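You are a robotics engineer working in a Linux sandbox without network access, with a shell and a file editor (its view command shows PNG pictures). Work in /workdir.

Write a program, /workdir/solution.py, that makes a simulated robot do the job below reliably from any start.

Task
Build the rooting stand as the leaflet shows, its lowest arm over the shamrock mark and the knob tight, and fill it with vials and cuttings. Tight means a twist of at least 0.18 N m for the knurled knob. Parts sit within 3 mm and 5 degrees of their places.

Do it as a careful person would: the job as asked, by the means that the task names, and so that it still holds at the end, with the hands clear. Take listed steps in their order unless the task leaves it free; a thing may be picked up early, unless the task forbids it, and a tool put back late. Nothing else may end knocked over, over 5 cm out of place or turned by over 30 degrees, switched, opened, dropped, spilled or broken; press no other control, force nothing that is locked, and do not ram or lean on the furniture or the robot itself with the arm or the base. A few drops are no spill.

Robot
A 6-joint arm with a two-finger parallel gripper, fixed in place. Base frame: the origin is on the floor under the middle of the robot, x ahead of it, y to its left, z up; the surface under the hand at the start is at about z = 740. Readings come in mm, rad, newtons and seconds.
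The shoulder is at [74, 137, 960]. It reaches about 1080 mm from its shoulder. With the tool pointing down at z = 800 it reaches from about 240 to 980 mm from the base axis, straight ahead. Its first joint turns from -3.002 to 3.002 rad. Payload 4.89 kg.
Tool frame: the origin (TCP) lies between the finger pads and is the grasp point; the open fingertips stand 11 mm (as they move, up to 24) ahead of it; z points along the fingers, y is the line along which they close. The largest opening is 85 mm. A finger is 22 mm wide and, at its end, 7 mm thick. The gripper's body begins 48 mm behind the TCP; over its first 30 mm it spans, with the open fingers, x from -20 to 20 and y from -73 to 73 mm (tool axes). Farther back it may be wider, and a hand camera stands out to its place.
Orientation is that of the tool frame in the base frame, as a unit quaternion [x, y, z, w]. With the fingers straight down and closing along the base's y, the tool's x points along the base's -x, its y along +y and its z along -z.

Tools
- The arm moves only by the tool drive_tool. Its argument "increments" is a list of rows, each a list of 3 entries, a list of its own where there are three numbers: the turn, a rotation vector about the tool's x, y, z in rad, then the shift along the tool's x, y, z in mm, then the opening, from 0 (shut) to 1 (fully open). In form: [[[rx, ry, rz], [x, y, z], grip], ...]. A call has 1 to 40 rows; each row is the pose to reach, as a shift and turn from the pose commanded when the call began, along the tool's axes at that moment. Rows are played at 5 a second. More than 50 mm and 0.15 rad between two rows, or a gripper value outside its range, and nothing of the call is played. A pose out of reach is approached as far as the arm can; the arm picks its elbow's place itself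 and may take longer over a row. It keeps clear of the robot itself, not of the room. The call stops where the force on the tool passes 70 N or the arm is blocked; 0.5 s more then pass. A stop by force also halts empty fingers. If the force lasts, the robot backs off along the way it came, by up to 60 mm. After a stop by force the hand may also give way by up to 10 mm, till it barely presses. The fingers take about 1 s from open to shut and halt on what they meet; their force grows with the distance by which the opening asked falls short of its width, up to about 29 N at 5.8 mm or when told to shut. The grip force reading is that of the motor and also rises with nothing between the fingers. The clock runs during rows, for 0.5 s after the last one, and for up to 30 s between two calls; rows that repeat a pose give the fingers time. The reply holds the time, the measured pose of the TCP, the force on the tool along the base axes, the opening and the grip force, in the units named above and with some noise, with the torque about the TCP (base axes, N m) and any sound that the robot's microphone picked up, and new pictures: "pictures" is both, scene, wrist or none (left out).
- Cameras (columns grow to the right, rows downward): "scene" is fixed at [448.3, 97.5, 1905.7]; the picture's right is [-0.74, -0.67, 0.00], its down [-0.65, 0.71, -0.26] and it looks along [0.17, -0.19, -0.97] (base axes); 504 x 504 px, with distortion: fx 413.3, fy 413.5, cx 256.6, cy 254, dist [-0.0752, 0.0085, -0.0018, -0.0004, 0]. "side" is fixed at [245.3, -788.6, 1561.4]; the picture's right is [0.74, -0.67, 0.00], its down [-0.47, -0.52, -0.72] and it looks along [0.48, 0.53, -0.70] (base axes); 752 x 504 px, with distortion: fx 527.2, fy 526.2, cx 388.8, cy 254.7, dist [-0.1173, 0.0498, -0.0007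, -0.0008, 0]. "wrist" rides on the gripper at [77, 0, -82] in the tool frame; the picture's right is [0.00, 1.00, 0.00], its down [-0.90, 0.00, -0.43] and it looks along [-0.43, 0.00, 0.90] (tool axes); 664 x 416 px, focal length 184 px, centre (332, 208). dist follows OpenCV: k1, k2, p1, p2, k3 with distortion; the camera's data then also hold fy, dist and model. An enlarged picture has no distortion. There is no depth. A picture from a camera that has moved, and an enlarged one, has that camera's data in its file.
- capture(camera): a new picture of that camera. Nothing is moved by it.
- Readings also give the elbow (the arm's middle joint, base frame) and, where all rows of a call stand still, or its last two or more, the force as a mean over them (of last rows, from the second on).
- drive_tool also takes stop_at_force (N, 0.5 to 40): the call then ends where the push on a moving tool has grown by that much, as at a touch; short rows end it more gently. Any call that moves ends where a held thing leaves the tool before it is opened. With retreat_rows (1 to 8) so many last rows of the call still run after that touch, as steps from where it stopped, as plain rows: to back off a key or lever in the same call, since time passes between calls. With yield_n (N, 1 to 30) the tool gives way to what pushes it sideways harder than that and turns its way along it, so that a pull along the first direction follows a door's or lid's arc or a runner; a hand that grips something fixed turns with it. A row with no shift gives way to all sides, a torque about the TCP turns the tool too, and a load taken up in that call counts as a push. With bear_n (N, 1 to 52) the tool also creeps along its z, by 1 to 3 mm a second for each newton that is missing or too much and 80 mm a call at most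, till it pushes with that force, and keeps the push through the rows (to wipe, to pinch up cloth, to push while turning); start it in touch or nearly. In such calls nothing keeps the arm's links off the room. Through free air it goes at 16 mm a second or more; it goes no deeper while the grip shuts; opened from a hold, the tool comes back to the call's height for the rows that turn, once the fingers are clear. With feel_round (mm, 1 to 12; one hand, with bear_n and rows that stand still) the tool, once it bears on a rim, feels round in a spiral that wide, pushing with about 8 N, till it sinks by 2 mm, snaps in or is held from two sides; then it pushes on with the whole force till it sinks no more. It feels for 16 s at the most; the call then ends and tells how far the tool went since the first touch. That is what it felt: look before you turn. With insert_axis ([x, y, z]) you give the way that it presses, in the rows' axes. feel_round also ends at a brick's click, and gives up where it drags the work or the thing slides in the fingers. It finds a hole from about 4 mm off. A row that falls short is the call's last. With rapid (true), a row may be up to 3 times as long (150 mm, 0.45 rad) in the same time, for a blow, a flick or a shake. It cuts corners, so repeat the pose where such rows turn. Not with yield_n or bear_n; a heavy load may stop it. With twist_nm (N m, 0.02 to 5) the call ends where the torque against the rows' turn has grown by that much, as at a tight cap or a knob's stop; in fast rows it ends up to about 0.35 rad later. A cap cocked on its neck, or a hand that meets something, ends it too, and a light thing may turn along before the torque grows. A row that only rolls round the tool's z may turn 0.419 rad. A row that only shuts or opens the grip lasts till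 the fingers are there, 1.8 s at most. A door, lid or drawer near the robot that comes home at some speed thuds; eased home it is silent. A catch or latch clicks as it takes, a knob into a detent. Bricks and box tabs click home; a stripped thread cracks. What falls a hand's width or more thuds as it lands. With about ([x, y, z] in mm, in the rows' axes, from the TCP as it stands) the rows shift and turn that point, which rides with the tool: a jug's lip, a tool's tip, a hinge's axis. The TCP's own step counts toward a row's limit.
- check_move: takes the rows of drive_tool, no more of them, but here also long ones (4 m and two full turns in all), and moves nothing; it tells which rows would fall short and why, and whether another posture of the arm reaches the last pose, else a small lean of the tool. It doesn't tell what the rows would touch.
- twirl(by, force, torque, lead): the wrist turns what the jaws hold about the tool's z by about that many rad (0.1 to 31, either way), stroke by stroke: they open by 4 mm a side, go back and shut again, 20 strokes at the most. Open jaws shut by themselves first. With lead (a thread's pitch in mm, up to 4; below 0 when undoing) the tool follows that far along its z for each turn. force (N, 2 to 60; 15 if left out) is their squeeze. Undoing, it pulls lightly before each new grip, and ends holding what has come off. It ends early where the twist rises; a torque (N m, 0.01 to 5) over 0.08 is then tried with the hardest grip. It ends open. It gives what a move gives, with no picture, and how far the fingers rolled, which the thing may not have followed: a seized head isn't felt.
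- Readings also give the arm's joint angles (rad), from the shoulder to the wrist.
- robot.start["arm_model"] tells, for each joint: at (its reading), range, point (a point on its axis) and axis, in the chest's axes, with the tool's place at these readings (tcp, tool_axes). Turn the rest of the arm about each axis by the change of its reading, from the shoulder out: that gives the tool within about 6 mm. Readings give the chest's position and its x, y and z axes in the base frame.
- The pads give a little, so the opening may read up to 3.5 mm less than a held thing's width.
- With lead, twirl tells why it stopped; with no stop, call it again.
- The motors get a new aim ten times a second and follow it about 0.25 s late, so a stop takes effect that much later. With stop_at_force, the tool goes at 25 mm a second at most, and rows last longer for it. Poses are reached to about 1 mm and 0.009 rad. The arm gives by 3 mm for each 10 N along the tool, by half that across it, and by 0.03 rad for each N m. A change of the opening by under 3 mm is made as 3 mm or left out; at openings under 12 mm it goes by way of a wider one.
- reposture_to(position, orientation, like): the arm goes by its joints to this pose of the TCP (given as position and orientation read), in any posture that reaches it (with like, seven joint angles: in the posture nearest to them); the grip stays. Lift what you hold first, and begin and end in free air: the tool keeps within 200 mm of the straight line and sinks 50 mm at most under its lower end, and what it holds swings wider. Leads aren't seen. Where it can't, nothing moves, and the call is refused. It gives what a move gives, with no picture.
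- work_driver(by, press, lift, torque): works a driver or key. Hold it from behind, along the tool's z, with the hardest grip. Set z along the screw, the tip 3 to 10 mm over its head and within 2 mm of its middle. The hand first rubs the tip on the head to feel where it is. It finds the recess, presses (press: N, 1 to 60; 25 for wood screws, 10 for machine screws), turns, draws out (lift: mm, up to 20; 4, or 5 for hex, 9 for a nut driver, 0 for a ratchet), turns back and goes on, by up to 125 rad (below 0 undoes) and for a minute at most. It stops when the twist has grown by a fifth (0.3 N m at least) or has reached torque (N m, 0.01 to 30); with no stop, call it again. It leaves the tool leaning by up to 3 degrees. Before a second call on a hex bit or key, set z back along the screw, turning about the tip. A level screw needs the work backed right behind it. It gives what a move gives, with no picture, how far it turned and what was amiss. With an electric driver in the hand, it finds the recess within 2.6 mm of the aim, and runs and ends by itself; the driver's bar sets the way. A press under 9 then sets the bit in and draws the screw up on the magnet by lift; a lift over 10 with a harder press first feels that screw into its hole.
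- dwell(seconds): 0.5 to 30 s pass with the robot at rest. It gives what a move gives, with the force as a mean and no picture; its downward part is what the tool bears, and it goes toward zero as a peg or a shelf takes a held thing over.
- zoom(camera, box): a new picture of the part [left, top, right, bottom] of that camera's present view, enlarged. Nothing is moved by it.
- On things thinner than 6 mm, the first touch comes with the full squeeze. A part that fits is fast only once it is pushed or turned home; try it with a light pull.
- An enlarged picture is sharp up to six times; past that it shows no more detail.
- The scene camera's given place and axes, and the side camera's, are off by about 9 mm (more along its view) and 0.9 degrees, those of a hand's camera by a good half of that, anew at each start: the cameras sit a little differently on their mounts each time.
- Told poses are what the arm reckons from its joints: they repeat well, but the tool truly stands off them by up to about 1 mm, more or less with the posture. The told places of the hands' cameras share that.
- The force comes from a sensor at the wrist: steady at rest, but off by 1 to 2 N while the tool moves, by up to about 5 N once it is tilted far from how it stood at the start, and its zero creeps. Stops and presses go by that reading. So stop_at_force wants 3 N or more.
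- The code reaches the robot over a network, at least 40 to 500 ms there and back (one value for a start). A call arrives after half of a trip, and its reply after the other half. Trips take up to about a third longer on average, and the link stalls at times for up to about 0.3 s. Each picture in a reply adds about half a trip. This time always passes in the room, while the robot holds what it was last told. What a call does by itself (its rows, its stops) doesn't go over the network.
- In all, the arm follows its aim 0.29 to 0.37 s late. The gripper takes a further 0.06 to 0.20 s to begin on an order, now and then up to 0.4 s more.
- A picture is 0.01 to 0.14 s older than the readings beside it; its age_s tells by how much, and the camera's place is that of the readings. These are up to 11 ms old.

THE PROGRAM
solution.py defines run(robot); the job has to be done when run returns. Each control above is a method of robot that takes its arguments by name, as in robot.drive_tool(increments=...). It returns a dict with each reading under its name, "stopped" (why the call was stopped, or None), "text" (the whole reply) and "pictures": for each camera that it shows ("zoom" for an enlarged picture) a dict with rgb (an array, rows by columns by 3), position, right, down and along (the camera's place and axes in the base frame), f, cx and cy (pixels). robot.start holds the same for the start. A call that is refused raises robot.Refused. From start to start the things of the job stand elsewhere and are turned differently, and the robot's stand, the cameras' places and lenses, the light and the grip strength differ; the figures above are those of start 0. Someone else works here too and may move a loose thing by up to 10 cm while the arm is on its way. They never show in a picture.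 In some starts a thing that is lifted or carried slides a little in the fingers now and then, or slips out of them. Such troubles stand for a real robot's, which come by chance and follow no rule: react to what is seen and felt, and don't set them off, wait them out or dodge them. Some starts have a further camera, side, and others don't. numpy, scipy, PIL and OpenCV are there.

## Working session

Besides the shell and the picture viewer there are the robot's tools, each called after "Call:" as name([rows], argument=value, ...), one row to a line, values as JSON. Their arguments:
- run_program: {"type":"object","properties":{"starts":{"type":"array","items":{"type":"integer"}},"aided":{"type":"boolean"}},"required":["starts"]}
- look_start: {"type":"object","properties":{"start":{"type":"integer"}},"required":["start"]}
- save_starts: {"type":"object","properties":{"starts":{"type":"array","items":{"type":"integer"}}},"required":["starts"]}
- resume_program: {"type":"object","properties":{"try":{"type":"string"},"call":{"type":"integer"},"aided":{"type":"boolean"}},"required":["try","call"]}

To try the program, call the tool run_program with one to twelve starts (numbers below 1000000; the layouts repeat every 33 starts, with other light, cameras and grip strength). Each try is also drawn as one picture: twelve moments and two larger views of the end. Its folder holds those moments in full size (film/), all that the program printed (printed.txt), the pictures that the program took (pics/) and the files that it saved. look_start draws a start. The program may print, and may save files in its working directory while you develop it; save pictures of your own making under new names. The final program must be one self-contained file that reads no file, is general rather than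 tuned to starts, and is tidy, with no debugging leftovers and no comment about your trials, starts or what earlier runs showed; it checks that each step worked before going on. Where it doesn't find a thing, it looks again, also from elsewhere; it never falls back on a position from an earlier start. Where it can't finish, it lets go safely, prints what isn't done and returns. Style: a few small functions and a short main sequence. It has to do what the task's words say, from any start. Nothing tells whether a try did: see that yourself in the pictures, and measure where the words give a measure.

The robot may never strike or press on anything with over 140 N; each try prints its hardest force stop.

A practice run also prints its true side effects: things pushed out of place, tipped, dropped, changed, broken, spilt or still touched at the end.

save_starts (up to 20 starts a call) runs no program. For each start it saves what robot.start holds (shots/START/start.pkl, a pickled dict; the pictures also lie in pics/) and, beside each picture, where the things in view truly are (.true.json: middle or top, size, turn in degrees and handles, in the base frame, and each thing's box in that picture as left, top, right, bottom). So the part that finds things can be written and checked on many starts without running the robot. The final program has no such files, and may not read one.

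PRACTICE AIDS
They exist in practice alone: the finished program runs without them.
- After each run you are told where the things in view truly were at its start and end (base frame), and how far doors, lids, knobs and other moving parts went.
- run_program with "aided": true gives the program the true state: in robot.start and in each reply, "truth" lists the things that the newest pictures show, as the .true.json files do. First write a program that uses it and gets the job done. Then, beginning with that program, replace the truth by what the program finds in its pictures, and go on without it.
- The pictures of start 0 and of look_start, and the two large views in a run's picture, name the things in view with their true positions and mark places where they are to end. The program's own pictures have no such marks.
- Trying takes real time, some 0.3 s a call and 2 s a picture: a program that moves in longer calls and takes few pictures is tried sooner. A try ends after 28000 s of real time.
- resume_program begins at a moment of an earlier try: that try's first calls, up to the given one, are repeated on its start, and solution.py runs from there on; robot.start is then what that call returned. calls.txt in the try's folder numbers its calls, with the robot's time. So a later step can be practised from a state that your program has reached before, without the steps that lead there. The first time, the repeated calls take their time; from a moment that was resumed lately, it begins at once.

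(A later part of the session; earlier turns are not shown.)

Call:
run_program(starts=[74,80,99,100,101,104,105,108,110,114,115,117])

```text
start 74: the program ran to its end; ended at 1411 s after 593 calls; force stops 0; side effects: none; picture: runs/051_start74/film.png
truly, at the start (base frame, mm): marble foot middle [592.0, 187.0, 838.0], turned -91.0 degrees; foot collar middle [722.0, 243.0, 746.0], turned -50.0 degrees; long sleeve middle [808.0, 547.0, 760.0], turned -154.0 degrees; oak arm middle [348.0, 417.0, 746.0], turned 146.0 degrees; spacer ring middle [562.0, 635.0, 748.0], turned -11.0 degrees; oak arm middle [669.0, 366.0, 746.0], turned -164.0 degrees; spacer ring middle [498.0, 328.0, 748.0], turned -78.0 degrees; oak arm middle [480.0, 451.0, 746.0], turned -1.0 degrees; spacer ring middle [579.0, 476.0, 748.0], turned -177.0 degrees; oak arm middle [678.0, 521.0, 746.0], turned 82.0 degrees; top washer middle [680.0, 693.0, 744.0], turned 112.0 degrees; blue vial middle [772.0, 3.0, 776.0], turned 45.0 degrees; spider plantlet middle [477.0, 185.0, 754.0], turned -70.0 degrees; blue vial middle [624.0, -260.0, 776.0], turned -149.0 degrees; purple cutting middle [674.0, -299.0, 753.0], turned 118.0 degrees; blue vial middle [415.0, -39.0, 776.0], turned -31.0 degrees
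truly, at the end (base frame, mm): marble foot middle [592.0, 186.0, 838.0], turned -91.0 degrees; foot collar middle [591.0, 187.0, 772.0], turned -75.0 degrees; long sleeve middle [592.0, 186.0, 798.0], turned -177.0 degrees; oak arm middle [593.0, 224.0, 908.0], turned 88.0 degrees; spacer ring middle [592.0, 186.0, 838.0], turned -42.0 degrees; oak arm middle [591.0, 149.0, 852.0], turned -91.0 degrees; spacer ring middle [591.0, 187.0, 894.0], turned -97.0 degrees; oak arm middle [554.0, 187.0, 824.0], turned 179.0 degrees; spacer ring middle [592.0, 187.0, 866.0], turned 166.0 degrees; oak arm middle [629.0, 186.0, 880.0], turned -2.0 degrees; top washer middle [592.0, 186.0, 918.0], turned 85.0 degrees; blue vial middle [667.0, 184.0, 862.0], turned 82.0 degrees; spider plantlet middle [665.0, 186.0, 914.0], turned -20.0 degrees; blue vial middle [590.0, 112.0, 834.0], turned -103.0 degrees; purple cutting middle [595.0, 260.0, 942.0], turned -61.0 degrees; blue vial middle [593.0, 262.0, 890.0], turned -29.0 degrees
0 collar it slipped out
6 arm things are not where they were
twist 0.28 6
15 spider the fingers are empty
The stand is built and filled.

start 80: the program ran to its end; ended at 1330 s after 564 calls; force stops 0; side effects: none; picture: runs/051_start80/film.png
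truly, at the start (base frame, mm): marble foot middle [735.0, -323.0, 838.0], turned -126.0 degrees; foot collar middle [648.0, -157.0, 746.0], turned -54.0 degrees; long sleeve middle [903.0, 105.0, 760.0], turned -61.0 degrees; oak arm middle [736.0, -76.0, 746.0], turned -122.0 degrees; spacer ring middle [916.0, -214.0, 748.0], turned -149.0 degrees; oak arm middle [870.0, 6.0, 746.0], turned 122.0 degrees; spacer ring middle [783.0, 84.0, 748.0], turned -38.0 degrees; oak arm middle [977.0, -84.0, 746.0], turned 175.0 degrees; spacer ring middle [546.0, -69.0, 748.0], turned -67.0 degrees; oak arm middle [1087.0, -296.0, 746.0], turned -45.0 degrees; top washer middle [799.0, -196.0, 744.0], turned 180.0 degrees; blue vial middle [573.0, -565.0, 776.0], turned -146.0 degrees; spider plantlet middle [435.0, -418.0, 773.0], turned 62.0 degrees; blue vial middle [362.0, -589.0, 776.0], turned 73.0 degrees; purple cutting middle [277.0, -413.0, 757.0], turned -50.0 degrees; blue vial middle [628.0, -227.0, 776.0], turned -134.0 degrees
truly, at the end (base frame, mm): marble foot middle [735.0, -323.0, 838.0], turned -126.0 degrees; foot collar middle [735.0, -323.0, 772.0], turned 178.0 degrees; long sleeve middle [735.0, -323.0, 798.0], turned 103.0 degrees; oak arm middle [705.0, -301.0, 824.0], turned 144.0 degrees; spacer ring middle [736.0, -323.0, 838.0], turned -159.0 degrees; oak arm middle [713.0, -353.0, 852.0], turned -127.0 degrees; spacer ring middle [735.0, -322.0, 894.0], turned -72.0 degrees; oak arm middle [758.0, -293.0, 908.0], turned 53.0 degrees; spacer ring middle [736.0, -323.0, 866.0], turned -123.0 degrees; oak arm middle [766.0, -345.0, 880.0], turned -37.0 degrees; top washer middle [735.0, -323.0, 918.0], turned 175.0 degrees; blue vial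 middle [781.0, -263.0, 890.0], turned -145.0 degrees; spider plantlet middle [674.0, -279.0, 858.0], turned 26.0 degrees; blue vial middle [676.0, -279.0, 806.0], turned -171.0 degrees; purple cutting middle [689.0, -382.0, 886.0], turned 150.0 degrees; blue vial middle [692.0, -383.0, 834.0], turned -136.0 degrees
1 sleeve it slipped out
twist 0.35 14
The stand is built and filled.

start 99: the program ran to its end; ended at 1605 s after 627 calls; force stops 0; side effects: rs cutting0 on the floor; picture: runs/051_start99/film.png
truly, at the start (base frame, mm): marble foot middle [727.0, -58.0, 838.0], turned -95.0 degrees; foot collar middle [753.0, 79.0, 746.0], turned -26.0 degrees; long sleeve middle [625.0, 235.0, 760.0], turned -159.0 degrees; oak arm middle [652.0, 378.0, 746.0], turned 49.0 degrees; spacer ring middle [653.0, -200.0, 748.0], turned -139.0 degrees; oak arm middle [651.0, 141.0, 746.0], turned 140.0 degrees; spacer ring middle [883.0, 138.0, 748.0], turned -52.0 degrees; oak arm middle [874.0, 286.0, 746.0], turned -114.0 degrees; spacer ring middle [808.0, 168.0, 748.0], turned 92.0 degrees; oak arm middle [838.0, 416.0, 746.0], turned 165.0 degrees; top washer middle [861.0, 16.0, 744.0], turned -156.0 degrees; blue vial middle [871.0, -42.0, 776.0], turned 21.0 degrees; spider plantlet middle [715.0, -609.0, 753.0], turned -135.0 degrees; blue vial middle [558.0, -4.0, 776.0], turned -165.0 degrees; purple cutting middle [552.0, -123.0, 754.0], turned 36.0 degrees; blue vial middle [840.0, -182.0, 776.0], turned -146.0 degrees
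truly, at the end (base frame, mm): marble foot middle [727.0, -59.0, 838.0], turned -94.0 degrees; foot collar middle [727.0, -59.0, 772.0], turned 44.0 degrees; long sleeve middle [726.0, -59.0, 798.0], turned 144.0 degrees; oak arm middle [690.0, -56.0, 824.0], turned 176.0 degrees; spacer ring middle [727.0, -58.0, 894.0], turned -135.0 degrees; oak arm middle [725.0, -96.0, 852.0], turned -94.0 degrees; spacer ring middle [727.0, -58.0, 866.0], turned -73.0 degrees; oak arm middle [730.0, -21.0, 908.0], turned 86.0 degrees; spacer ring middle [728.0, -59.0, 838.0], turned 76.0 degrees; oak arm middle [765.0, -61.0, 880.0], turned -4.0 degrees; top washer middle [727.0, -59.0, 918.0], turned -173.0 degrees; blue vial middle [802.0, -64.0, 862.0], turned -16.0 degrees; spider plantlet middle [624.0, -932.0, 17.0], turned -143.0 degrees; blue vial middle [722.0, -133.0, 834.0], turned 167.0 degrees; purple cutting middle [725.0, -132.0, 886.0], turned 21.0 degrees; blue vial middle [653.0, -54.0, 806.0], turned -82.0 degrees
twist 0.32 9
17 spider none is to be seen or reached
17 spider none is to be seen or reached
17 spider none is to be seen or reached
17 spider none is to be seen or reached
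17 spider none is to be seen or reached
Stopped, as no spider is to be seen or reached. Not done: spider, purple.

start 100: the program ran to its end; ended at 1333 s after 593 calls; force stops 0; side effects: none; picture: runs/051_start100/film.png
truly, at the start (base frame, mm): marble foot middle [199.0, 443.0, 838.0], turned 59.0 degrees; foot collar middle [-70.0, 802.0, 746.0], turned -43.0 degrees; long sleeve middle [270.0, 577.0, 760.0], turned -51.0 degrees; oak arm middle [106.0, 772.0, 746.0], turned 134.0 degrees; spacer ring middle [151.0, 678.0, 748.0], turned -129.0 degrees; oak arm middle [36.0, 490.0, 746.0], turned -149.0 degrees; spacer ring middle [283.0, 828.0, 748.0], turned 69.0 degrees; oak arm middle [150.0, 841.0, 746.0], turned -60.0 degrees; spacer ring middle [54.0, 625.0, 748.0], turned 68.0 degrees; oak arm middle [301.0, 964.0, 746.0], turned -161.0 degrees; top washer middle [224.0, 749.0, 744.0], turned -156.0 degrees; blue vial middle [542.0, 185.0, 776.0], turned -3.0 degrees; spider plantlet middle [338.0, 206.0, 754.0], turned 149.0 degrees; blue vial middle [715.0, 416.0, 776.0], turned -77.0 degrees; purple cutting middle [508.0, 477.0, 770.0], turned -124.0 degrees; blue vial middle [383.0, 619.0, 776.0], turned 111.0 degrees
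truly, at the end (base frame, mm): marble foot middle [199.0, 443.0, 838.0], turned 59.0 degrees; foot collar middle [199.0, 444.0, 772.0], turned -54.0 degrees; long sleeve middle [199.0, 443.0, 798.0], turned -51.0 degrees; oak arm middle [166.0, 462.0, 880.0], turned 149.0 degrees; spacer ring middle [199.0, 443.0, 894.0], turned -132.0 degrees; oak arm middle [218.0, 476.0, 852.0], turned 59.0 degrees; spacer ring middle [198.0, 444.0, 838.0], turned -13.0 degrees; oak arm middle [231.0, 424.0, 824.0], turned -31.0 degrees; spacer ring middle [198.0, 443.0, 866.0], turned 62.0 degrees; oak arm middle [179.0, 411.0, 908.0], turned -121.0 degrees; top washer middle [199.0, 443.0, 918.0], turned -158.0 degrees; blue vial middle [160.0, 380.0, 890.0], turned -18.0 degrees; spider plantlet middle [134.0, 480.0, 914.0], turned 113.0 degrees; blue vial middle [263.0, 405.0, 806.0], turned 164.0 degrees; purple cutting middle [237.0, 511.0, 886.0], turned 110.0 degrees; blue vial middle [135.0, 483.0, 862.0], turned 91.0 degrees
0 collar it slipped out
twist 0.27 7
16 purple the fingers are empty
18 purple the fingers are empty
The stand is built and filled.

start 101: the program ran to its end; ended at 1333 s after 567 calls; force stops 0; side effects: none; picture: runs/051_start101/film.png
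truly, at the start (base frame, mm): marble foot middle [428.0, 19.0, 838.0], turned 81.0 degrees; foot collar middle [459.0, 217.0, 746.0], turned 21.0 degrees; long sleeve middle [778.0, 168.0, 760.0], turned 93.0 degrees; oak arm middle [547.0, 422.0, 746.0], turned -91.0 degrees; spacer ring middle [694.0, 108.0, 748.0], turned 58.0 degrees; oak arm middle [612.0, 450.0, 746.0], turned -87.0 degrees; spacer ring middle [640.0, 193.0, 748.0], turned 4.0 degrees; oak arm middle [447.0, 370.0, 746.0], turned 113.0 degrees; spacer ring middle [808.0, 444.0, 748.0], turned -91.0 degrees; oak arm middle [723.0, 329.0, 746.0], turned 64.0 degrees; top washer middle [639.0, 143.0, 744.0], turned 178.0 degrees; blue vial middle [737.0, -439.0, 776.0], turned -9.0 degrees; spider plantlet middle [864.0, -446.0, 753.0], turned 113.0 degrees; blue vial middle [441.0, -397.0, 776.0], turned 66.0 degrees; purple cutting middle [533.0, 70.0, 753.0], turned 41.0 degrees; blue vial middle [734.0, -60.0, 776.0], turned 130.0 degrees
truly, at the end (base frame, mm): marble foot middle [428.0, 19.0, 838.0], turned 81.0 degrees; foot collar middle [428.0, 19.0, 772.0], turned -45.0 degrees; long sleeve middle [427.0, 19.0, 798.0], turned 115.0 degrees; oak arm middle [433.0, 56.0, 852.0], turned 81.0 degrees; spacer ring middle [428.0, 19.0, 894.0], turned 89.0 degrees; oak arm middle [465.0, 13.0, 824.0], turned -9.0 degrees; spacer ring middle [428.0, 19.0, 866.0], turned 8.0 degrees; oak arm middle [422.0, -18.0, 908.0], turned -99.0 degrees; spacer ring middle [427.0, 19.0, 838.0], turned 20.0 degrees; oak arm middle [391.0, 25.0, 880.0], turned 170.0 degrees; top washer middle [428.0, 20.0, 918.0], turned 166.0 degrees; blue vial middle [355.0, 32.0, 862.0], turned 13.0 degrees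; spider plantlet middle [354.0, 35.0, 914.0], turned -45.0 degrees; blue vial middle [417.0, -55.0, 890.0], turned 32.0 degrees; purple cutting middle [417.0, -52.0, 942.0], turned 77.0 degrees; blue vial middle [440.0, 94.0, 834.0], turned 94.0 degrees
5 spacer things are not where they were
6 arm it slipped out
twist 0.27 7
The stand is built and filled.

start 104: the program ran to its end; ended at 1382 s after 593 calls; force stops 0; side effects: none; picture: runs/051_start104/film.png
truly, at the start (base frame, mm): marble foot middle [357.0, 612.0, 838.0], turned -45.0 degrees; foot collar middle [461.0, 680.0, 746.0], turned 76.0 degrees; long sleeve middle [117.0, 665.0, 760.0], turned -66.0 degrees; oak arm middle [-131.0, 773.0, 746.0], turned 147.0 degrees; spacer ring middle [263.0, 452.0, 748.0], turned 3.0 degrees; oak arm middle [23.0, 764.0, 746.0], turned -112.0 degrees; spacer ring middle [-54.0, 857.0, 748.0], turned 167.0 degrees; oak arm middle [126.0, 911.0, 746.0], turned -101.0 degrees; spacer ring middle [150.0, 520.0, 748.0], turned 54.0 degrees; oak arm middle [211.0, 978.0, 746.0], turned -57.0 degrees; top washer middle [276.0, 863.0, 744.0], turned -150.0 degrees; blue vial middle [726.0, 623.0, 776.0], turned -96.0 degrees; spider plantlet middle [489.0, 643.0, 755.0], turned -6.0 degrees; blue vial middle [329.0, 392.0, 776.0], turned 5.0 degrees; purple cutting middle [405.0, 490.0, 757.0], turned -69.0 degrees; blue vial middle [353.0, 456.0, 776.0], turned -176.0 degrees
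truly, at the end (base frame, mm): marble foot middle [357.0, 612.0, 838.0], turned -45.0 degrees; foot collar middle [357.0, 611.0, 772.0], turned 152.0 degrees; long sleeve middle [357.0, 612.0, 798.0], turned -60.0 degrees; oak arm middle [331.0, 585.0, 824.0], turned -135.0 degrees; spacer ring middle [357.0, 611.0, 894.0], turned 10.0 degrees; oak arm middle [384.0, 585.0, 852.0], turned -45.0 degrees; spacer ring middle [358.0, 612.0, 838.0], turned -176.0 degrees; oak arm middle [383.0, 638.0, 880.0], turned 45.0 degrees; spacer ring middle [357.0, 612.0, 866.0], turned 36.0 degrees; oak arm middle [331.0, 639.0, 908.0], turned 134.0 degrees; top washer middle [358.0, 611.0, 918.0], turned -175.0 degrees; blue vial middle [305.0, 665.0, 890.0], turned -101.0 degrees; spider plantlet middle [302.0, 557.0, 858.0], turned 47.0 degrees; blue vial middle [410.0, 665.0, 862.0], turned 28.0 degrees; purple cutting middle [303.0, 663.0, 942.0], turned -153.0 degrees; blue vial middle [410.0, 560.0, 834.0], turned -164.0 degrees
9 washer the grip is not free after all
twist 0.27 5
15 spider things are not where they were
The stand is built and filled.

start 105: the program ran to its end; ended at 1240 s after 547 calls; force stops 0; side effects: none; picture: runs/051_start105/film.png
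truly, at the start (base frame, mm): marble foot middle [675.0, 275.0, 838.0], turned -89.0 degrees; foot collar middle [587.0, 112.0, 746.0], turned 84.0 degrees; long sleeve middle [843.0, 602.0, 760.0], turned 17.0 degrees; oak arm middle [544.0, 637.0, 746.0], turned -166.0 degrees; spacer ring middle [319.0, 404.0, 748.0], turned 102.0 degrees; oak arm middle [626.0, 406.0, 746.0], turned 158.0 degrees; spacer ring middle [745.0, 403.0, 748.0], turned -29.0 degrees; oak arm middle [665.0, 561.0, 746.0], turned 61.0 degrees; spacer ring middle [901.0, 529.0, 748.0], turned 146.0 degrees; oak arm middle [512.0, 350.0, 746.0], turned 112.0 degrees; top washer middle [521.0, 526.0, 744.0], turned 12.0 degrees; blue vial middle [436.0, 258.0, 776.0], turned 5.0 degrees; spider plantlet middle [293.0, -148.0, 754.0], turned 108.0 degrees; blue vial middle [582.0, 21.0, 776.0], turned -154.0 degrees; purple cutting middle [759.0, 188.0, 757.0], turned -170.0 degrees; blue vial middle [872.0, -53.0, 776.0], turned -81.0 degrees
truly, at the end (base frame, mm): marble foot middle [676.0, 275.0, 838.0], turned -89.0 degrees; foot collar middle [676.0, 275.0, 772.0], turned -7.0 degrees; long sleeve middle [676.0, 275.0, 798.0], turned 110.0 degrees; oak arm middle [677.0, 238.0, 852.0], turned -89.0 degrees; spacer ring middle [676.0, 275.0, 838.0], turned 76.0 degrees; oak arm middle [713.0, 276.0, 880.0], turned 2.0 degrees; spacer ring middle [676.0, 276.0, 866.0], turned -30.0 degrees; oak arm middle [675.0, 313.0, 908.0], turned 91.0 degrees; spacer ring middle [675.0, 275.0, 894.0], turned 140.0 degrees; oak arm middle [638.0, 274.0, 824.0], turned -179.0 degrees; top washer middle [675.0, 275.0, 918.0], turned -4.0 degrees; blue vial middle [750.0, 277.0, 862.0], turned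 7.0 degrees; spider plantlet middle [748.0, 279.0, 914.0], turned -24.0 degrees; blue vial middle [678.0, 201.0, 834.0], turned -149.0 degrees; purple cutting middle [671.0, 351.0, 942.0], turned 142.0 degrees; blue vial middle [602.0, 273.0, 806.0], turned -138.0 degrees
twist 0.27 5
The stand is built and filled.

start 108: the program ran to its end; ended at 1430 s after 595 calls; force stops 0; side effects: none; picture: runs/051_start108/film.png
truly, at the start (base frame, mm): marble foot middle [376.0, 613.0, 838.0], turned -49.0 degrees; foot collar middle [144.0, 711.0, 746.0], turned 94.0 degrees; long sleeve middle [511.0, 557.0, 760.0], turned -128.0 degrees; oak arm middle [95.0, 873.0, 746.0], turned -105.0 degrees; spacer ring middle [302.0, 861.0, 748.0], turned 42.0 degrees; oak arm middle [-37.0, 665.0, 746.0], turned -157.0 degrees; spacer ring middle [88.0, 662.0, 748.0], turned -44.0 degrees; oak arm middle [148.0, 583.0, 746.0], turned -136.0 degrees; spacer ring middle [495.0, 672.0, 748.0], turned 38.0 degrees; oak arm middle [214.0, 960.0, 746.0], turned -20.0 degrees; top washer middle [266.0, 670.0, 744.0], turned 50.0 degrees; blue vial middle [387.0, 335.0, 776.0], turned 60.0 degrees; spider plantlet middle [164.0, 404.0, 757.0], turned -120.0 degrees; blue vial middle [373.0, 234.0, 776.0], turned 170.0 degrees; purple cutting middle [623.0, 248.0, 757.0], turned 78.0 degrees; blue vial middle [392.0, 772.0, 776.0], turned -72.0 degrees
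truly, at the end (base frame, mm): marble foot middle [375.0, 613.0, 838.0], turned -49.0 degrees; foot collar middle [376.0, 613.0, 772.0], turned 95.0 degrees; long sleeve middle [375.0, 612.0, 798.0], turned -123.0 degrees; oak arm middle [404.0, 637.0, 880.0], turned 41.0 degrees; spacer ring middle [375.0, 612.0, 894.0], turned 33.0 degrees; oak arm middle [347.0, 588.0, 824.0], turned -139.0 degrees; spacer ring middle [375.0, 613.0, 866.0], turned -54.0 degrees; oak arm middle [400.0, 585.0, 852.0], turned -49.0 degrees; spacer ring middle [376.0, 613.0, 838.0], turned 26.0 degrees; oak arm middle [351.0, 641.0, 908.0], turned 130.0 degrees; top washer middle [375.0, 612.0, 918.0], turned 29.0 degrees; blue vial middle [425.0, 556.0, 834.0], turned 89.0 degrees; spider plantlet middle [434.0, 660.0, 914.0], turned 161.0 degrees; blue vial middle [327.0, 670.0, 890.0], turned 163.0 degrees; purple cutting middle [423.0, 553.0, 886.0], turned -134.0 degrees; blue vial middle [432.0, 662.0, 862.0], turned -83.0 degrees
6 arm it slipped out
twist 0.3 9
The stand is built and filled.

start 110: the program ran to its end; ended at 1372 s after 557 calls; force stops 0; side effects: none; picture: runs/051_start110/film.png
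truly, at the start (base frame, mm): marble foot middle [352.0, 667.0, 838.0], turned 147.0 degrees; foot collar middle [-39.0, 589.0, 746.0], turned 16.0 degrees; long sleeve middle [174.0, 543.0, 760.0], turned -55.0 degrees; oak arm middle [-57.0, 767.0, 746.0], turned -48.0 degrees; spacer ring middle [267.0, 505.0, 748.0], turned 65.0 degrees; oak arm middle [116.0, 659.0, 746.0], turned -64.0 degrees; spacer ring middle [287.0, 559.0, 748.0], turned 121.0 degrees; oak arm middle [24.0, 927.0, 746.0], turned 44.0 degrees; spacer ring middle [126.0, 775.0, 748.0], turned -129.0 degrees; oak arm middle [231.0, 929.0, 746.0], turned -155.0 degrees; top washer middle [164.0, 864.0, 744.0], turned 59.0 degrees; blue vial middle [700.0, 323.0, 776.0], turned 90.0 degrees; spider plantlet middle [260.0, 460.0, 756.0], turned -88.0 degrees; blue vial middle [438.0, 506.0, 776.0], turned 117.0 degrees; purple cutting middle [670.0, 270.0, 753.0], turned -58.0 degrees; blue vial middle [253.0, 291.0, 776.0], turned -90.0 degrees
truly, at the end (base frame, mm): marble foot middle [352.0, 667.0, 838.0], turned 147.0 degrees; foot collar middle [352.0, 668.0, 772.0], turned -147.0 degrees; long sleeve middle [352.0, 667.0, 798.0], turned -154.0 degrees; oak arm middle [331.0, 636.0, 880.0], turned -123.0 degrees; spacer ring middle [352.0, 667.0, 866.0], turned 86.0 degrees; oak arm middle [372.0, 699.0, 824.0], turned 57.0 degrees; spacer ring middle [352.0, 668.0, 894.0], turned 121.0 degrees; oak arm middle [320.0, 688.0, 852.0], turned 147.0 degrees; spacer ring middle [351.0, 667.0, 838.0], turned -142.0 degrees; oak arm middle [383.0, 647.0, 908.0], turned -34.0 degrees; top washer middle [352.0, 668.0, 918.0], turned 37.0 degrees; blue vial middle [393.0, 730.0, 806.0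], turned -25.0 degrees; spider plantlet middle [394.0, 732.0, 858.0], turned -91.0 degrees; blue vial middle [289.0, 709.0, 834.0], turned 70.0 degrees; purple cutting middle [292.0, 709.0, 886.0], turned -15.0 degrees; blue vial middle [414.0, 627.0, 890.0], turned -83.0 degrees
9 washer it slipped out
twist 0.27 6
The stand is built and filled.

start 114: the program ran to its end; ended at 1355 s after 579 calls; force stops 0; side effects: none; picture: runs/051_start114/film.png
truly, at the start (base frame, mm): marble foot middle [617.0, 104.0, 838.0], turned -88.0 degrees; foot collar middle [493.0, 93.0, 746.0], turned -37.0 degrees; long sleeve middle [583.0, 395.0, 760.0], turned -138.0 degrees; oak arm middle [466.0, 244.0, 746.0], turned 100.0 degrees; spacer ring middle [652.0, 564.0, 748.0], turned -118.0 degrees; oak arm middle [588.0, 286.0, 746.0], turned 3.0 degrees; spacer ring middle [371.0, 245.0, 748.0], turned 172.0 degrees; oak arm middle [953.0, 421.0, 746.0], turned 63.0 degrees; spacer ring middle [733.0, 116.0, 748.0], turned -94.0 degrees; oak arm middle [786.0, 476.0, 746.0], turned -161.0 degrees; top washer middle [579.0, 454.0, 744.0], turned 96.0 degrees; blue vial middle [838.0, -166.0, 776.0], turned 148.0 degrees; spider plantlet middle [326.0, -61.0, 753.0], turned 99.0 degrees; blue vial middle [410.0, -249.0, 776.0], turned 63.0 degrees; purple cutting middle [732.0, 75.0, 756.0], turned 29.0 degrees; blue vial middle [763.0, -344.0, 776.0], turned 134.0 degrees
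truly, at the end (base frame, mm): marble foot middle [617.0, 104.0, 838.0], turned -88.0 degrees; foot collar middle [616.0, 104.0, 772.0], turned 0.0 degrees; long sleeve middle [617.0, 104.0, 798.0], turned -125.0 degrees; oak arm middle [580.0, 102.0, 824.0], turned -178.0 degrees; spacer ring middle [617.0, 104.0, 866.0], turned -156.0 degrees; oak arm middle [619.0, 67.0, 852.0], turned -88.0 degrees; spacer ring middle [617.0, 104.0, 838.0], turned 154.0 degrees; oak arm middle [615.0, 141.0, 908.0], turned 92.0 degrees; spacer ring middle [616.0, 104.0, 894.0], turned -90.0 degrees; oak arm middle [654.0, 106.0, 880.0], turned 2.0 degrees; top washer middle [617.0, 105.0, 918.0], turned 107.0 degrees; blue vial middle [620.0, 30.0, 834.0], turned 125.0 degrees; spider plantlet middle [690.0, 108.0, 914.0], turned 0.0 degrees; blue vial middle [543.0, 101.0, 806.0], turned -65.0 degrees; purple cutting middle [613.0, 180.0, 942.0], turned 121.0 degrees; blue vial middle [692.0, 106.0, 862.0], turned 75.0 degrees
twist 0.27 2
The stand is built and filled.

start 115: the program ran to its end; ended at 1218 s after 506 calls; force stops 0; side effects: none; picture: runs/051_start115/film.png
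truly, at the start (base frame, mm): marble foot middle [421.0, 553.0, 838.0], turned -40.0 degrees; foot collar middle [137.0, 792.0, 746.0], turned 40.0 degrees; long sleeve middle [493.0, 663.0, 760.0], turned 108.0 degrees; oak arm middle [228.0, 979.0, 746.0], turned -83.0 degrees; spacer ring middle [263.0, 626.0, 748.0], turned -38.0 degrees; oak arm middle [62.0, 910.0, 746.0], turned 3.0 degrees; spacer ring middle [242.0, 532.0, 748.0], turned -56.0 degrees; oak arm middle [324.0, 723.0, 746.0], turned 44.0 degrees; spacer ring middle [160.0, 567.0, 748.0], turned 7.0 degrees; oak arm middle [296.0, 839.0, 746.0], turned -155.0 degrees; top washer middle [215.0, 666.0, 744.0], turned 35.0 degrees; blue vial middle [314.0, 497.0, 776.0], turned -61.0 degrees; spider plantlet middle [464.0, 291.0, 753.0], turned -51.0 degrees; blue vial middle [263.0, 360.0, 776.0], turned -92.0 degrees; purple cutting middle [731.0, 530.0, 757.0], turned -63.0 degrees; blue vial middle [728.0, 486.0, 776.0], turned -115.0 degrees
truly, at the end (base frame, mm): marble foot middle [421.0, 552.0, 838.0], turned -39.0 degrees; foot collar middle [421.0, 553.0, 772.0], turned 132.0 degrees; long sleeve middle [421.0, 552.0, 798.0], turned 96.0 degrees; oak arm middle [444.0, 582.0, 880.0], turned 51.0 degrees; spacer ring middle [420.0, 553.0, 894.0], turned -30.0 degrees; oak arm middle [392.0, 577.0, 908.0], turned 141.0 degrees; spacer ring middle [421.0, 553.0, 838.0], turned -72.0 degrees; oak arm middle [397.0, 523.0, 824.0], turned -129.0 degrees; spacer ring middle [421.0, 553.0, 866.0], turned -9.0 degrees; oak arm middle [450.0, 529.0, 852.0], turned -39.0 degrees; top washer middle [421.0, 553.0, 918.0], turned 19.0 degrees; blue vial middle [374.0, 495.0, 806.0], turned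 -35.0 degrees; spider plantlet middle [376.0, 498.0, 858.0], turned -93.0 degrees; blue vial middle [468.0, 611.0, 862.0], turned -97.0 degrees; purple cutting middle [362.0, 597.0, 942.0], turned -121.0 degrees; blue vial middle [479.0, 506.0, 834.0], turned -98.0 degrees
twist 0.27 3
The stand is built and filled.

start 117: the program ran to its end; ended at 1344 s after 563 calls; force stops 0; side effects: rs cutting0 broken; picture: runs/051_start117/film.png
truly, at the start (base frame, mm): marble foot middle [515.0, 567.0, 838.0], turned 44.0 degrees; foot collar middle [375.0, 361.0, 746.0], turned 75.0 degrees; long sleeve middle [345.0, 804.0, 760.0], turned -143.0 degrees; oak arm middle [277.0, 629.0, 746.0], turned 73.0 degrees; spacer ring middle [105.0, 875.0, 748.0], turned 30.0 degrees; oak arm middle [191.0, 527.0, 746.0], turned -132.0 degrees; spacer ring middle [307.0, 497.0, 748.0], turned -71.0 degrees; oak arm middle [124.0, 760.0, 746.0], turned -57.0 degrees; spacer ring middle [334.0, 562.0, 748.0], turned -134.0 degrees; oak arm middle [340.0, 949.0, 746.0], turned 77.0 degrees; top washer middle [665.0, 495.0, 744.0], turned -2.0 degrees; blue vial middle [875.0, 273.0, 776.0], turned 34.0 degrees; spider plantlet middle [693.0, 121.0, 754.0], turned 61.0 degrees; blue vial middle [392.0, 463.0, 776.0], turned -13.0 degrees; purple cutting middle [686.0, 521.0, 753.0], turned -125.0 degrees; blue vial middle [674.0, 77.0, 776.0], turned -91.0 degrees
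truly, at the end (base frame, mm): marble foot middle [515.0, 567.0, 838.0], turned 44.0 degrees; foot collar middle [515.0, 566.0, 772.0], turned 87.0 degrees; long sleeve middle [516.0, 566.0, 798.0], turned -97.0 degrees; oak arm middle [542.0, 593.0, 852.0], turned 44.0 degrees; spacer ring middle [515.0, 566.0, 894.0], turned 122.0 degrees; oak arm middle [489.0, 593.0, 880.0], turned 134.0 degrees; spacer ring middle [515.0, 567.0, 838.0], turned -85.0 degrees; oak arm middle [541.0, 540.0, 824.0], turned -46.0 degrees; spacer ring middle [515.0, 566.0, 866.0], turned -110.0 degrees; oak arm middle [489.0, 540.0, 908.0], turned -136.0 degrees; top washer middle [516.0, 567.0, 918.0], turned 10.0 degrees; blue vial middle [568.0, 513.0, 806.0], turned -74.0 degrees; spider plantlet middle [465.0, 619.0, 914.0], turned -143.0 degrees; blue vial middle [463.0, 619.0, 862.0], turned 19.0 degrees; purple cutting middle [462.0, 517.0, 942.0], turned 76.0 degrees; blue vial middle [568.0, 620.0, 834.0], turned -151.0 degrees
7 spacer it slipped out
twist 0.34 4
The stand is built and filled.
```

```bash
cd /workdir; grep -v "view \|  play" runs/051_start99/trace.txt | cut -c1-200 | grep -n "map\|choice\|SETBACK\|PRESS\|SHORT\|route" | head -50; grep "map" runs/051_start99/trace.txt | head -1 | cut -c1-1500; echo; grep -v "view " runs/051_start117/trace.txt | awk '/STEP 17/{p=1} /STEP 18/{p=0} p' | cut -c1-230; grep PRESS runs/051_start117/trace.txt
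```

```text
2: 347 map [[foot [727.0, -59.0, 837.0] 0.86] [low rack [755.0, -310.0, 755.0] 0.91] [tall rack [755.0, -415.0, 761.0] 0.88] [vial [949.0, -366.0, 776.0] 0.91] [vial [840.0, -182.0, 776.0] 0.87] [vial [
4: 348 choice collar [754.0, 79.0, 746.0] cost 4.33 grip 2.46 place 0.24 tilt 54 at [-10.0, 0.0, 23.0]
14: 415 choice sleeve [625.0, 235.0, 760.0] cost 0.78 grip 0.67 place 0.11 tilt 54 at [-11.0, 0.0, 47.0]
18: 442   route 299 2025.00 -99.00 [-99.0, 21.95]
26: 475 choice arm [652.0, 378.0, 746.0] cost 0.51 grip 0.18 place 0.22 tilt 36 at [-7.0, 0.0, 27.0]
35: 518 choice spacer [808.0, 168.0, 748.0] cost 1.03 grip 0.88 place 0.10 tilt 45 at [-10.0, 0.0, 28.0]
44: 559 choice arm [652.0, 141.0, 746.0] cost 0.12 grip 0.00 place 0.01 tilt 45 at [9.0, -0.0, 26.0]
53: 603 choice spacer [883.0, 137.0, 748.0] cost 1.00 grip 0.88 place 0.07 tilt 45 at [-10.0, 0.0, 28.0]
64: 655 choice arm [838.0, 416.0, 746.0] cost 0.32 grip 0.18 place 0.02 tilt 36 at [7.0, -0.0, 27.0]
73: 702 choice spacer [653.0, -200.0, 747.0] cost 1.00 grip 0.88 place 0.04 tilt 45 at [-10.0, 0.0, 28.0]
82: 746 choice arm [874.0, 286.0, 746.0] cost 0.49 grip 0.36 place 0.00 tilt 27 at [6.0, -0.0, 27.0]
91: 791 choice washer [861.0, 16.0, 744.0] cost 2.35 grip 1.68 place 0.09 tilt 45 at [-10.0, 0.0, 26.0]
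100: 828 choice knob [502.0, -109.0, 751.0] cost 0.77 grip 0.74 place 0.00 tilt 0 at [-0.0, 0.0, 30.0]
113:1668 choice vial [840.0, -182.0, 776.0] cost 1.33 grip 1.15 place 0.18 tilt 9 at [-2.0, 0.0, 87.0]
123:1729 choice vial [559.0, -4.0, 776.0] cost 1.18 grip 0.80 place 0.38 tilt 0 at [-0.0, 0.0, 86.0]
133:1780 choice vial [872.0, -42.0, 776.0] cost 1.16 grip 0.80 place 0.34 tilt 0 at [-0.0, 0.0, 86.0]
143:1836 choice vial [949.0, -366.0, 776.0] cost 1.55 grip 1.46 place 0.08 tilt -18 at [4.0, 0.0, 88.0]
153:1893 choice spider [528.0, -230.0, 756.0] cost 1.42 grip 1.12 place 0.29 tilt 72 at [-14.0, 0.0, 20.0]
164:1954 choice purple [550.0, -124.0, 755.0] cost 1.00 grip 0.86 place 0.11 tilt -72 at [14.0, 0.0, 20.0]
175:2012 choice spider [715.0, -611.0, 754.0] cost 13.13 grip 1.07 place inf tilt -90 at [15.0, 0.0, 13.0]
181:2071 map []
183:2161 map [[foot [727.0, -57.0, 838.0] 0.76] [collar [727.0, -58.0, 772.0] 0.00] [sleeve [727.0, -58.0, 798.0] 0.00] [arm [690.0, -55.0, 824.0] 0.94] [spacer [727.0, -57.0, 838.0] 0.00] [arm [725.0, -9
184:2161 SETBACK none is to be seen or reached
186:2262 map [[foot [727.0, -57.0, 838.0] 0.76] [collar [727.0, -58.0, 772.0] 0.00] [sleeve [727.0, -58.0, 798.0] 0.00] [arm [690.0, -55.0, 824.0] 0.94] [spacer [727.0, -57.0, 838.0] 0.00] [arm [725.0, -9
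187:2262 SETBACK none is to be seen or reached
189:2354 map [[foot [727.0, -57.0, 838.0] 0.76] [collar [727.0, -58.0, 772.0] 0.00] [sleeve [727.0, -58.0, 798.0] 0.00] [arm [690.0, -55.0, 824.0] 0.94] [spacer [727.0, -57.0, 838.0] 0.00] [arm [725.0, -9
190:2354 SETBACK none is to be seen or reached
192:2447 map [[foot [727.0, -57.0, 838.0] 0.76] [collar [727.0, -58.0, 772.0] 0.00] [sleeve [727.0, -58.0, 798.0] 0.00] [arm [690.0, -55.0, 824.0] 0.94] [spacer [727.0, -57.0, 838.0] 0.00] [arm [725.0, -9
193:2447 SETBACK none is to be seen or reached
195:2536 map [[foot [727.0, -57.0, 838.0] 0.76] [collar [727.0, -58.0, 772.0] 0.00] [sleeve [727.0, -58.0, 798.0] 0.00] [arm [690.0, -55.0, 824.0] 0.94] [spacer [727.0, -57.0, 838.0] 0.00] [arm [725.0, -9
196:2536 SETBACK none is to be seen or reached
 347 map [[foot [727.0, -59.0, 837.0] 0.86] [low rack [755.0, -310.0, 755.0] 0.91] [tall rack [755.0, -415.0, 761.0] 0.88] [vial [949.0, -366.0, 776.0] 0.91] [vial [840.0, -182.0, 776.0] 0.87] [vial [872.0, -42.0, 776.0] 0.86] [sleeve [625.0, 235.0, 760.0] 0.86] [spacer [653.0, -200.0, 747.0] 0.84] [vial [559.0, -4.0, 776.0] 0.83] [spacer [883.0, 137.0, 748.0] 0.81] [arm [652.0, 378.0, 746.0] 0.80] [washer [861.0, 16.0, 744.0] 0.80] [arm [838.0, 416.0, 746.0] 0.80] [arm [874.0, 286.0, 746.0] 0.79] [spacer [808.0, 168.0, 748.0] 0.78] [arm [652.0, 141.0, 746.0] 0.76] [knob [502.0, -109.0, 751.0] 0.76] [collar [754.0, 79.0, 746.0] 0.75] [spider [528.0, -230.0, 756.0] 0.88] [purple [550.0, -124.0, 755.0] 0.87] [spider [715.0, -611.0, 754.0] 0.85] [purple [856.0, -563.0, 755.0] 0.83] [leaflet [1010.0, -93.0, 869.0] 0.67]]

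2056 STEP 17 spider 0
2056 choice spider [693.0, 120.0, 757.0] cost 1.52 grip 0.86 place 0.12 tilt -72 at [14.0, 0.0, 20.0]
2060   play 20 [635.90 409.60 931.50] miss [-0.48, 0.24, 0.47] [-0.25, 0.11, -0.07] F [-2.4, -0.8, 0.7] T [0.09 -0.30 -0.18] w 39.90 0.00 t 1171.00  
2062   play 18 [607.30 230.70 935.20] miss [-0.47, 0.36, -0.73] [-0.32, -0.27, -0.02] F [-0.5, 0.4, 0.4] T [-0.08 -0.08 -0.04] w 39.90 0.20 t 1175.40  
2063   play 8 [592.30 194.60 885.00] miss [0.5, -0.57, 0.12] [0.13, -0.01, 0.03] F [-0.7, 0.1, 0.2] T [-0.03 -0.11 -0.01] w 39.90 0.00 t 1177.90  
2064 homing 0.93 True [-0.23, 0.2, -0.32] []
2066   play 9 [689.20 119.40 815.20] miss [-0.21, -0.03, 0.25] [0.21, 0.17, -0.27] F [-0.4, -0.3, 0.6] T [0.03 -0.09 0.00] w 39.90 0.00 t 1180.90  
2067 homing 0.90 True [-0.43, 0.38, 0.35] []
2068   play 3 [689.80 119.60 801.40] miss [0.31, -0.01, -0.23] [-0.29, -0.26, 0.49] F [-0.3, 0.3, 0.5] T [-0.06 -0.09 -0.02] w 39.90 0.20 t 1182.70  
2070   play 8 5 [692.70 120.90 771.30] miss [-0.36, -0.66, 0.03] [-0.08, 0.12, 0.04] F [-0.4, 0.3, 0.6] T [-0.05 -0.08 -0.01] w 39.90 0.10 t 1185.20  
2070   play 3 [692.70 120.90 771.30] miss [-0.0, -0.0, 0.0] [0.02, 0.12, -0.58] F [-0.7, 0.0, 0.6] T [-0.02 -0.11 -0.01] w 31.90 0.20 t 1186.80  
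2071   play 3 [692.70 120.90 771.30] miss [0.0, 0.0, 0.0] [-0.0, 0.0, 0.0] F [-0.3, 0.0, 0.4] T [-0.02 -0.06 -0.02] w 28.10 0.10 t 1188.20  
2073   play 3 [693.00 120.40 771.60] miss [0.18, 0.57, -0.27] [-0.0, 0.0, 0.0] F [-0.1, 0.2, 1.0] T [-0.04 -0.01 -0.02] w 21.30 21.80 t 1189.70  
2080 pinch 24.70 24.70 False
2081   play 3 [692.90 120.50 771.60] miss [-0.1, -0.03, -0.01] [-0.0, 0.0, 0.0] F [-0.3, 0.3, 0.8] T [-0.07 -0.04 -0.01] w 40.70 0.10 t 1198.80  
2082   play 3 [693.00 120.50 771.60] miss [0.1, 0.03, 0.01] [-0.0, 0.0, 0.0] F [-0.4, 0.1, 0.5] T [-0.03 -0.07 -0.01] w 40.70 0.20 t 1200.20  
2083   play 3 [693.00 120.50 771.60] miss [0.0, 0.0, 0.0] [-0.0, 0.0, 0.0] F [-0.3, 0.6, 1.0] T [-0.10 -0.04 -0.03] w 31.50 0.00 t 1201.80  
2084   play 3 [692.90 120.50 771.60] miss [-0.1, -0.03, -0.01] [-0.0, 0.0, 0.0] F [-0.2, 0.3, 0.5] T [-0.05 -0.03 -0.02] w 27.70 0.00 t 1203.30  
2085   play 3 [693.00 120.50 771.60] miss [0.1, 0.03, 0.01] [-0.0, 0.0, 0.0] F [-0.1, 0.2, 0.6] T [-0.05 -0.02 -0.01] w 24.70 0.20 t 1204.70  
2090 pinch 24.20 24.70 False
2091   play 3 [693.00 120.50 771.60] miss [0.1, 0.03, 0.01] [-0.0, 0.0, 0.0] F [-0.1, -0.1, 0.8] T [0.00 -0.02 -0.01] w 39.50 0.00 t 1213.80  
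2092   play 3 [692.90 120.50 771.60] miss [-0.1, -0.03, -0.01] [-0.0, 0.0, 0.0] F [-0.1, 0.3, 0.5] T [-0.07 -0.02 -0.02] w 39.50 0.10 t 1215.20  
2093   play 3 [692.90 120.50 771.60] miss [0.0, 0.0, -0.0] [-0.0, 0.0, 0.0] F [-0.3, 0.1, 0.6] T [-0.03 -0.05 -0.01] w 30.80 0.00 t 1217.10  
2095   play 3 [692.90 120.50 771.60] miss [0.0, 0.0, -0.0] [-0.0, 0.0, 0.0] F [-0.1, 0.0, 0.5] T [-0.02 -0.02 0.00] w 27.70 0.00 t 1218.50  
2096   play 3 [693.00 120.50 771.60] miss [0.1, 0.03, 0.01] [-0.0, 0.0, 0.0] F [-0.3, 0.3, 0.9] T [-0.06 -0.06 -0.02] w 23.90 0.80 t 1220.00  
2104 pinch 23.70 23.90 True
2108   play 10 12 [692.70 120.60 815.90] miss [-0.35, -0.19, 0.66] [-0.0, 0.0, 0.0] F [-0.1, 0.0, 0.0] T [-0.03 -0.07 -0.02] w 23.90 0.60 t 1230.20  
2109 load 0.81 0.81 [-0.91, -0.34, 0.33] [0.11, -0.32, -0.32]
2116   play 24 [618.30 499.70 1021.70] miss [-3.21, 0.71, 0.69] [0.2, 0.04, 0.43] F [0.8, 0.5, -1.2] T [-0.01 -0.05 -0.03] w 23.90 0.10 t 1236.60  
2119   play 10 [449.20 613.70 1018.60] miss [0.12, 0.22, 0.07] [-0.14, -0.18, 0.02] F [0.0, 0.5, -1.6] T [0.09 -0.11 -0.07] w 23.90 0.00 t 1239.50  
2122   play 5 [452.90 564.70 977.20] miss [-0.25, -0.11, -0.25] [-0.12, -0.12, 0.04] F [0.5, 0.8, -0.9] T [0.04 -0.01 -0.07] w 23.90 0.90 t 1241.80  
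2126   play 6 [412.00 644.70 975.70] miss [0.36, -0.25, 0.19] [0.18, 0.34, 0.03] F [0.1, 0.4, -1.6] T [0.11 -0.13 -0.06] w 23.90 0.50 t 1244.20  
2127 stand 0.68 [0.69, -0.19, -0.23] -0.47
2127 host 0.76 [-0.06, 0.5, 0.17] [0.02, 0.04, 0.01]
2128 load 0.80 0.80 [-0.39, -0.16, 0.62] [0.06, -0.37, -0.18]
2131   play 5 [449.20 613.50 972.20] miss [-0.36, 0.52, 0.25] [0.12, 0.04, -0.19] F [0.3, 0.7, -1.2] T [0.05 -0.08 -0.07] w 23.90 0.30 t 1247.30  
2140   play 25 3.50 [449.60 612.40 918.50] miss [0.07, -0.64, 0.25] [0.12, 0.04, -0.19] F [0.4, 0.6, -0.9] T [0.03 -0.03 -0.05] w 23.90 0.80 t 1253.20  
2140 slid [0.48, -0.48, 1.56] [0.1, -0.1, 0.3]
2144   play 3 [449.60 612.40 918.60] miss [-0.09, -0.0, -0.03] [-0.17, -0.13, 0.53] F [0.2, 0.5, -1.0] T [0.04 -0.06 -0.03] w 46.70 0.10 t 1255.00  
2145   play 3 [449.60 612.40 918.60] miss [-0.0, 0.0, -0.0] [0.0, 0.0, -0.0] F [0.4, 0.9, -0.8] T [0.02 -0.03 -0.07] w 46.70 0.00 t 1256.40  
2146   play 7 [411.30 593.40 933.70] miss [-0.36, 0.23, -0.34] [0.08, 0.18, -0.03] F [0.7, 0.4, -1.5] T [0.10 -0.09 -0.01] w 46.70 0.10 t 1258.70  
2147 seated spider 1 0.80 [-0.34, 0.27, 0.57] [0.61, 0.08, 0.01]
```

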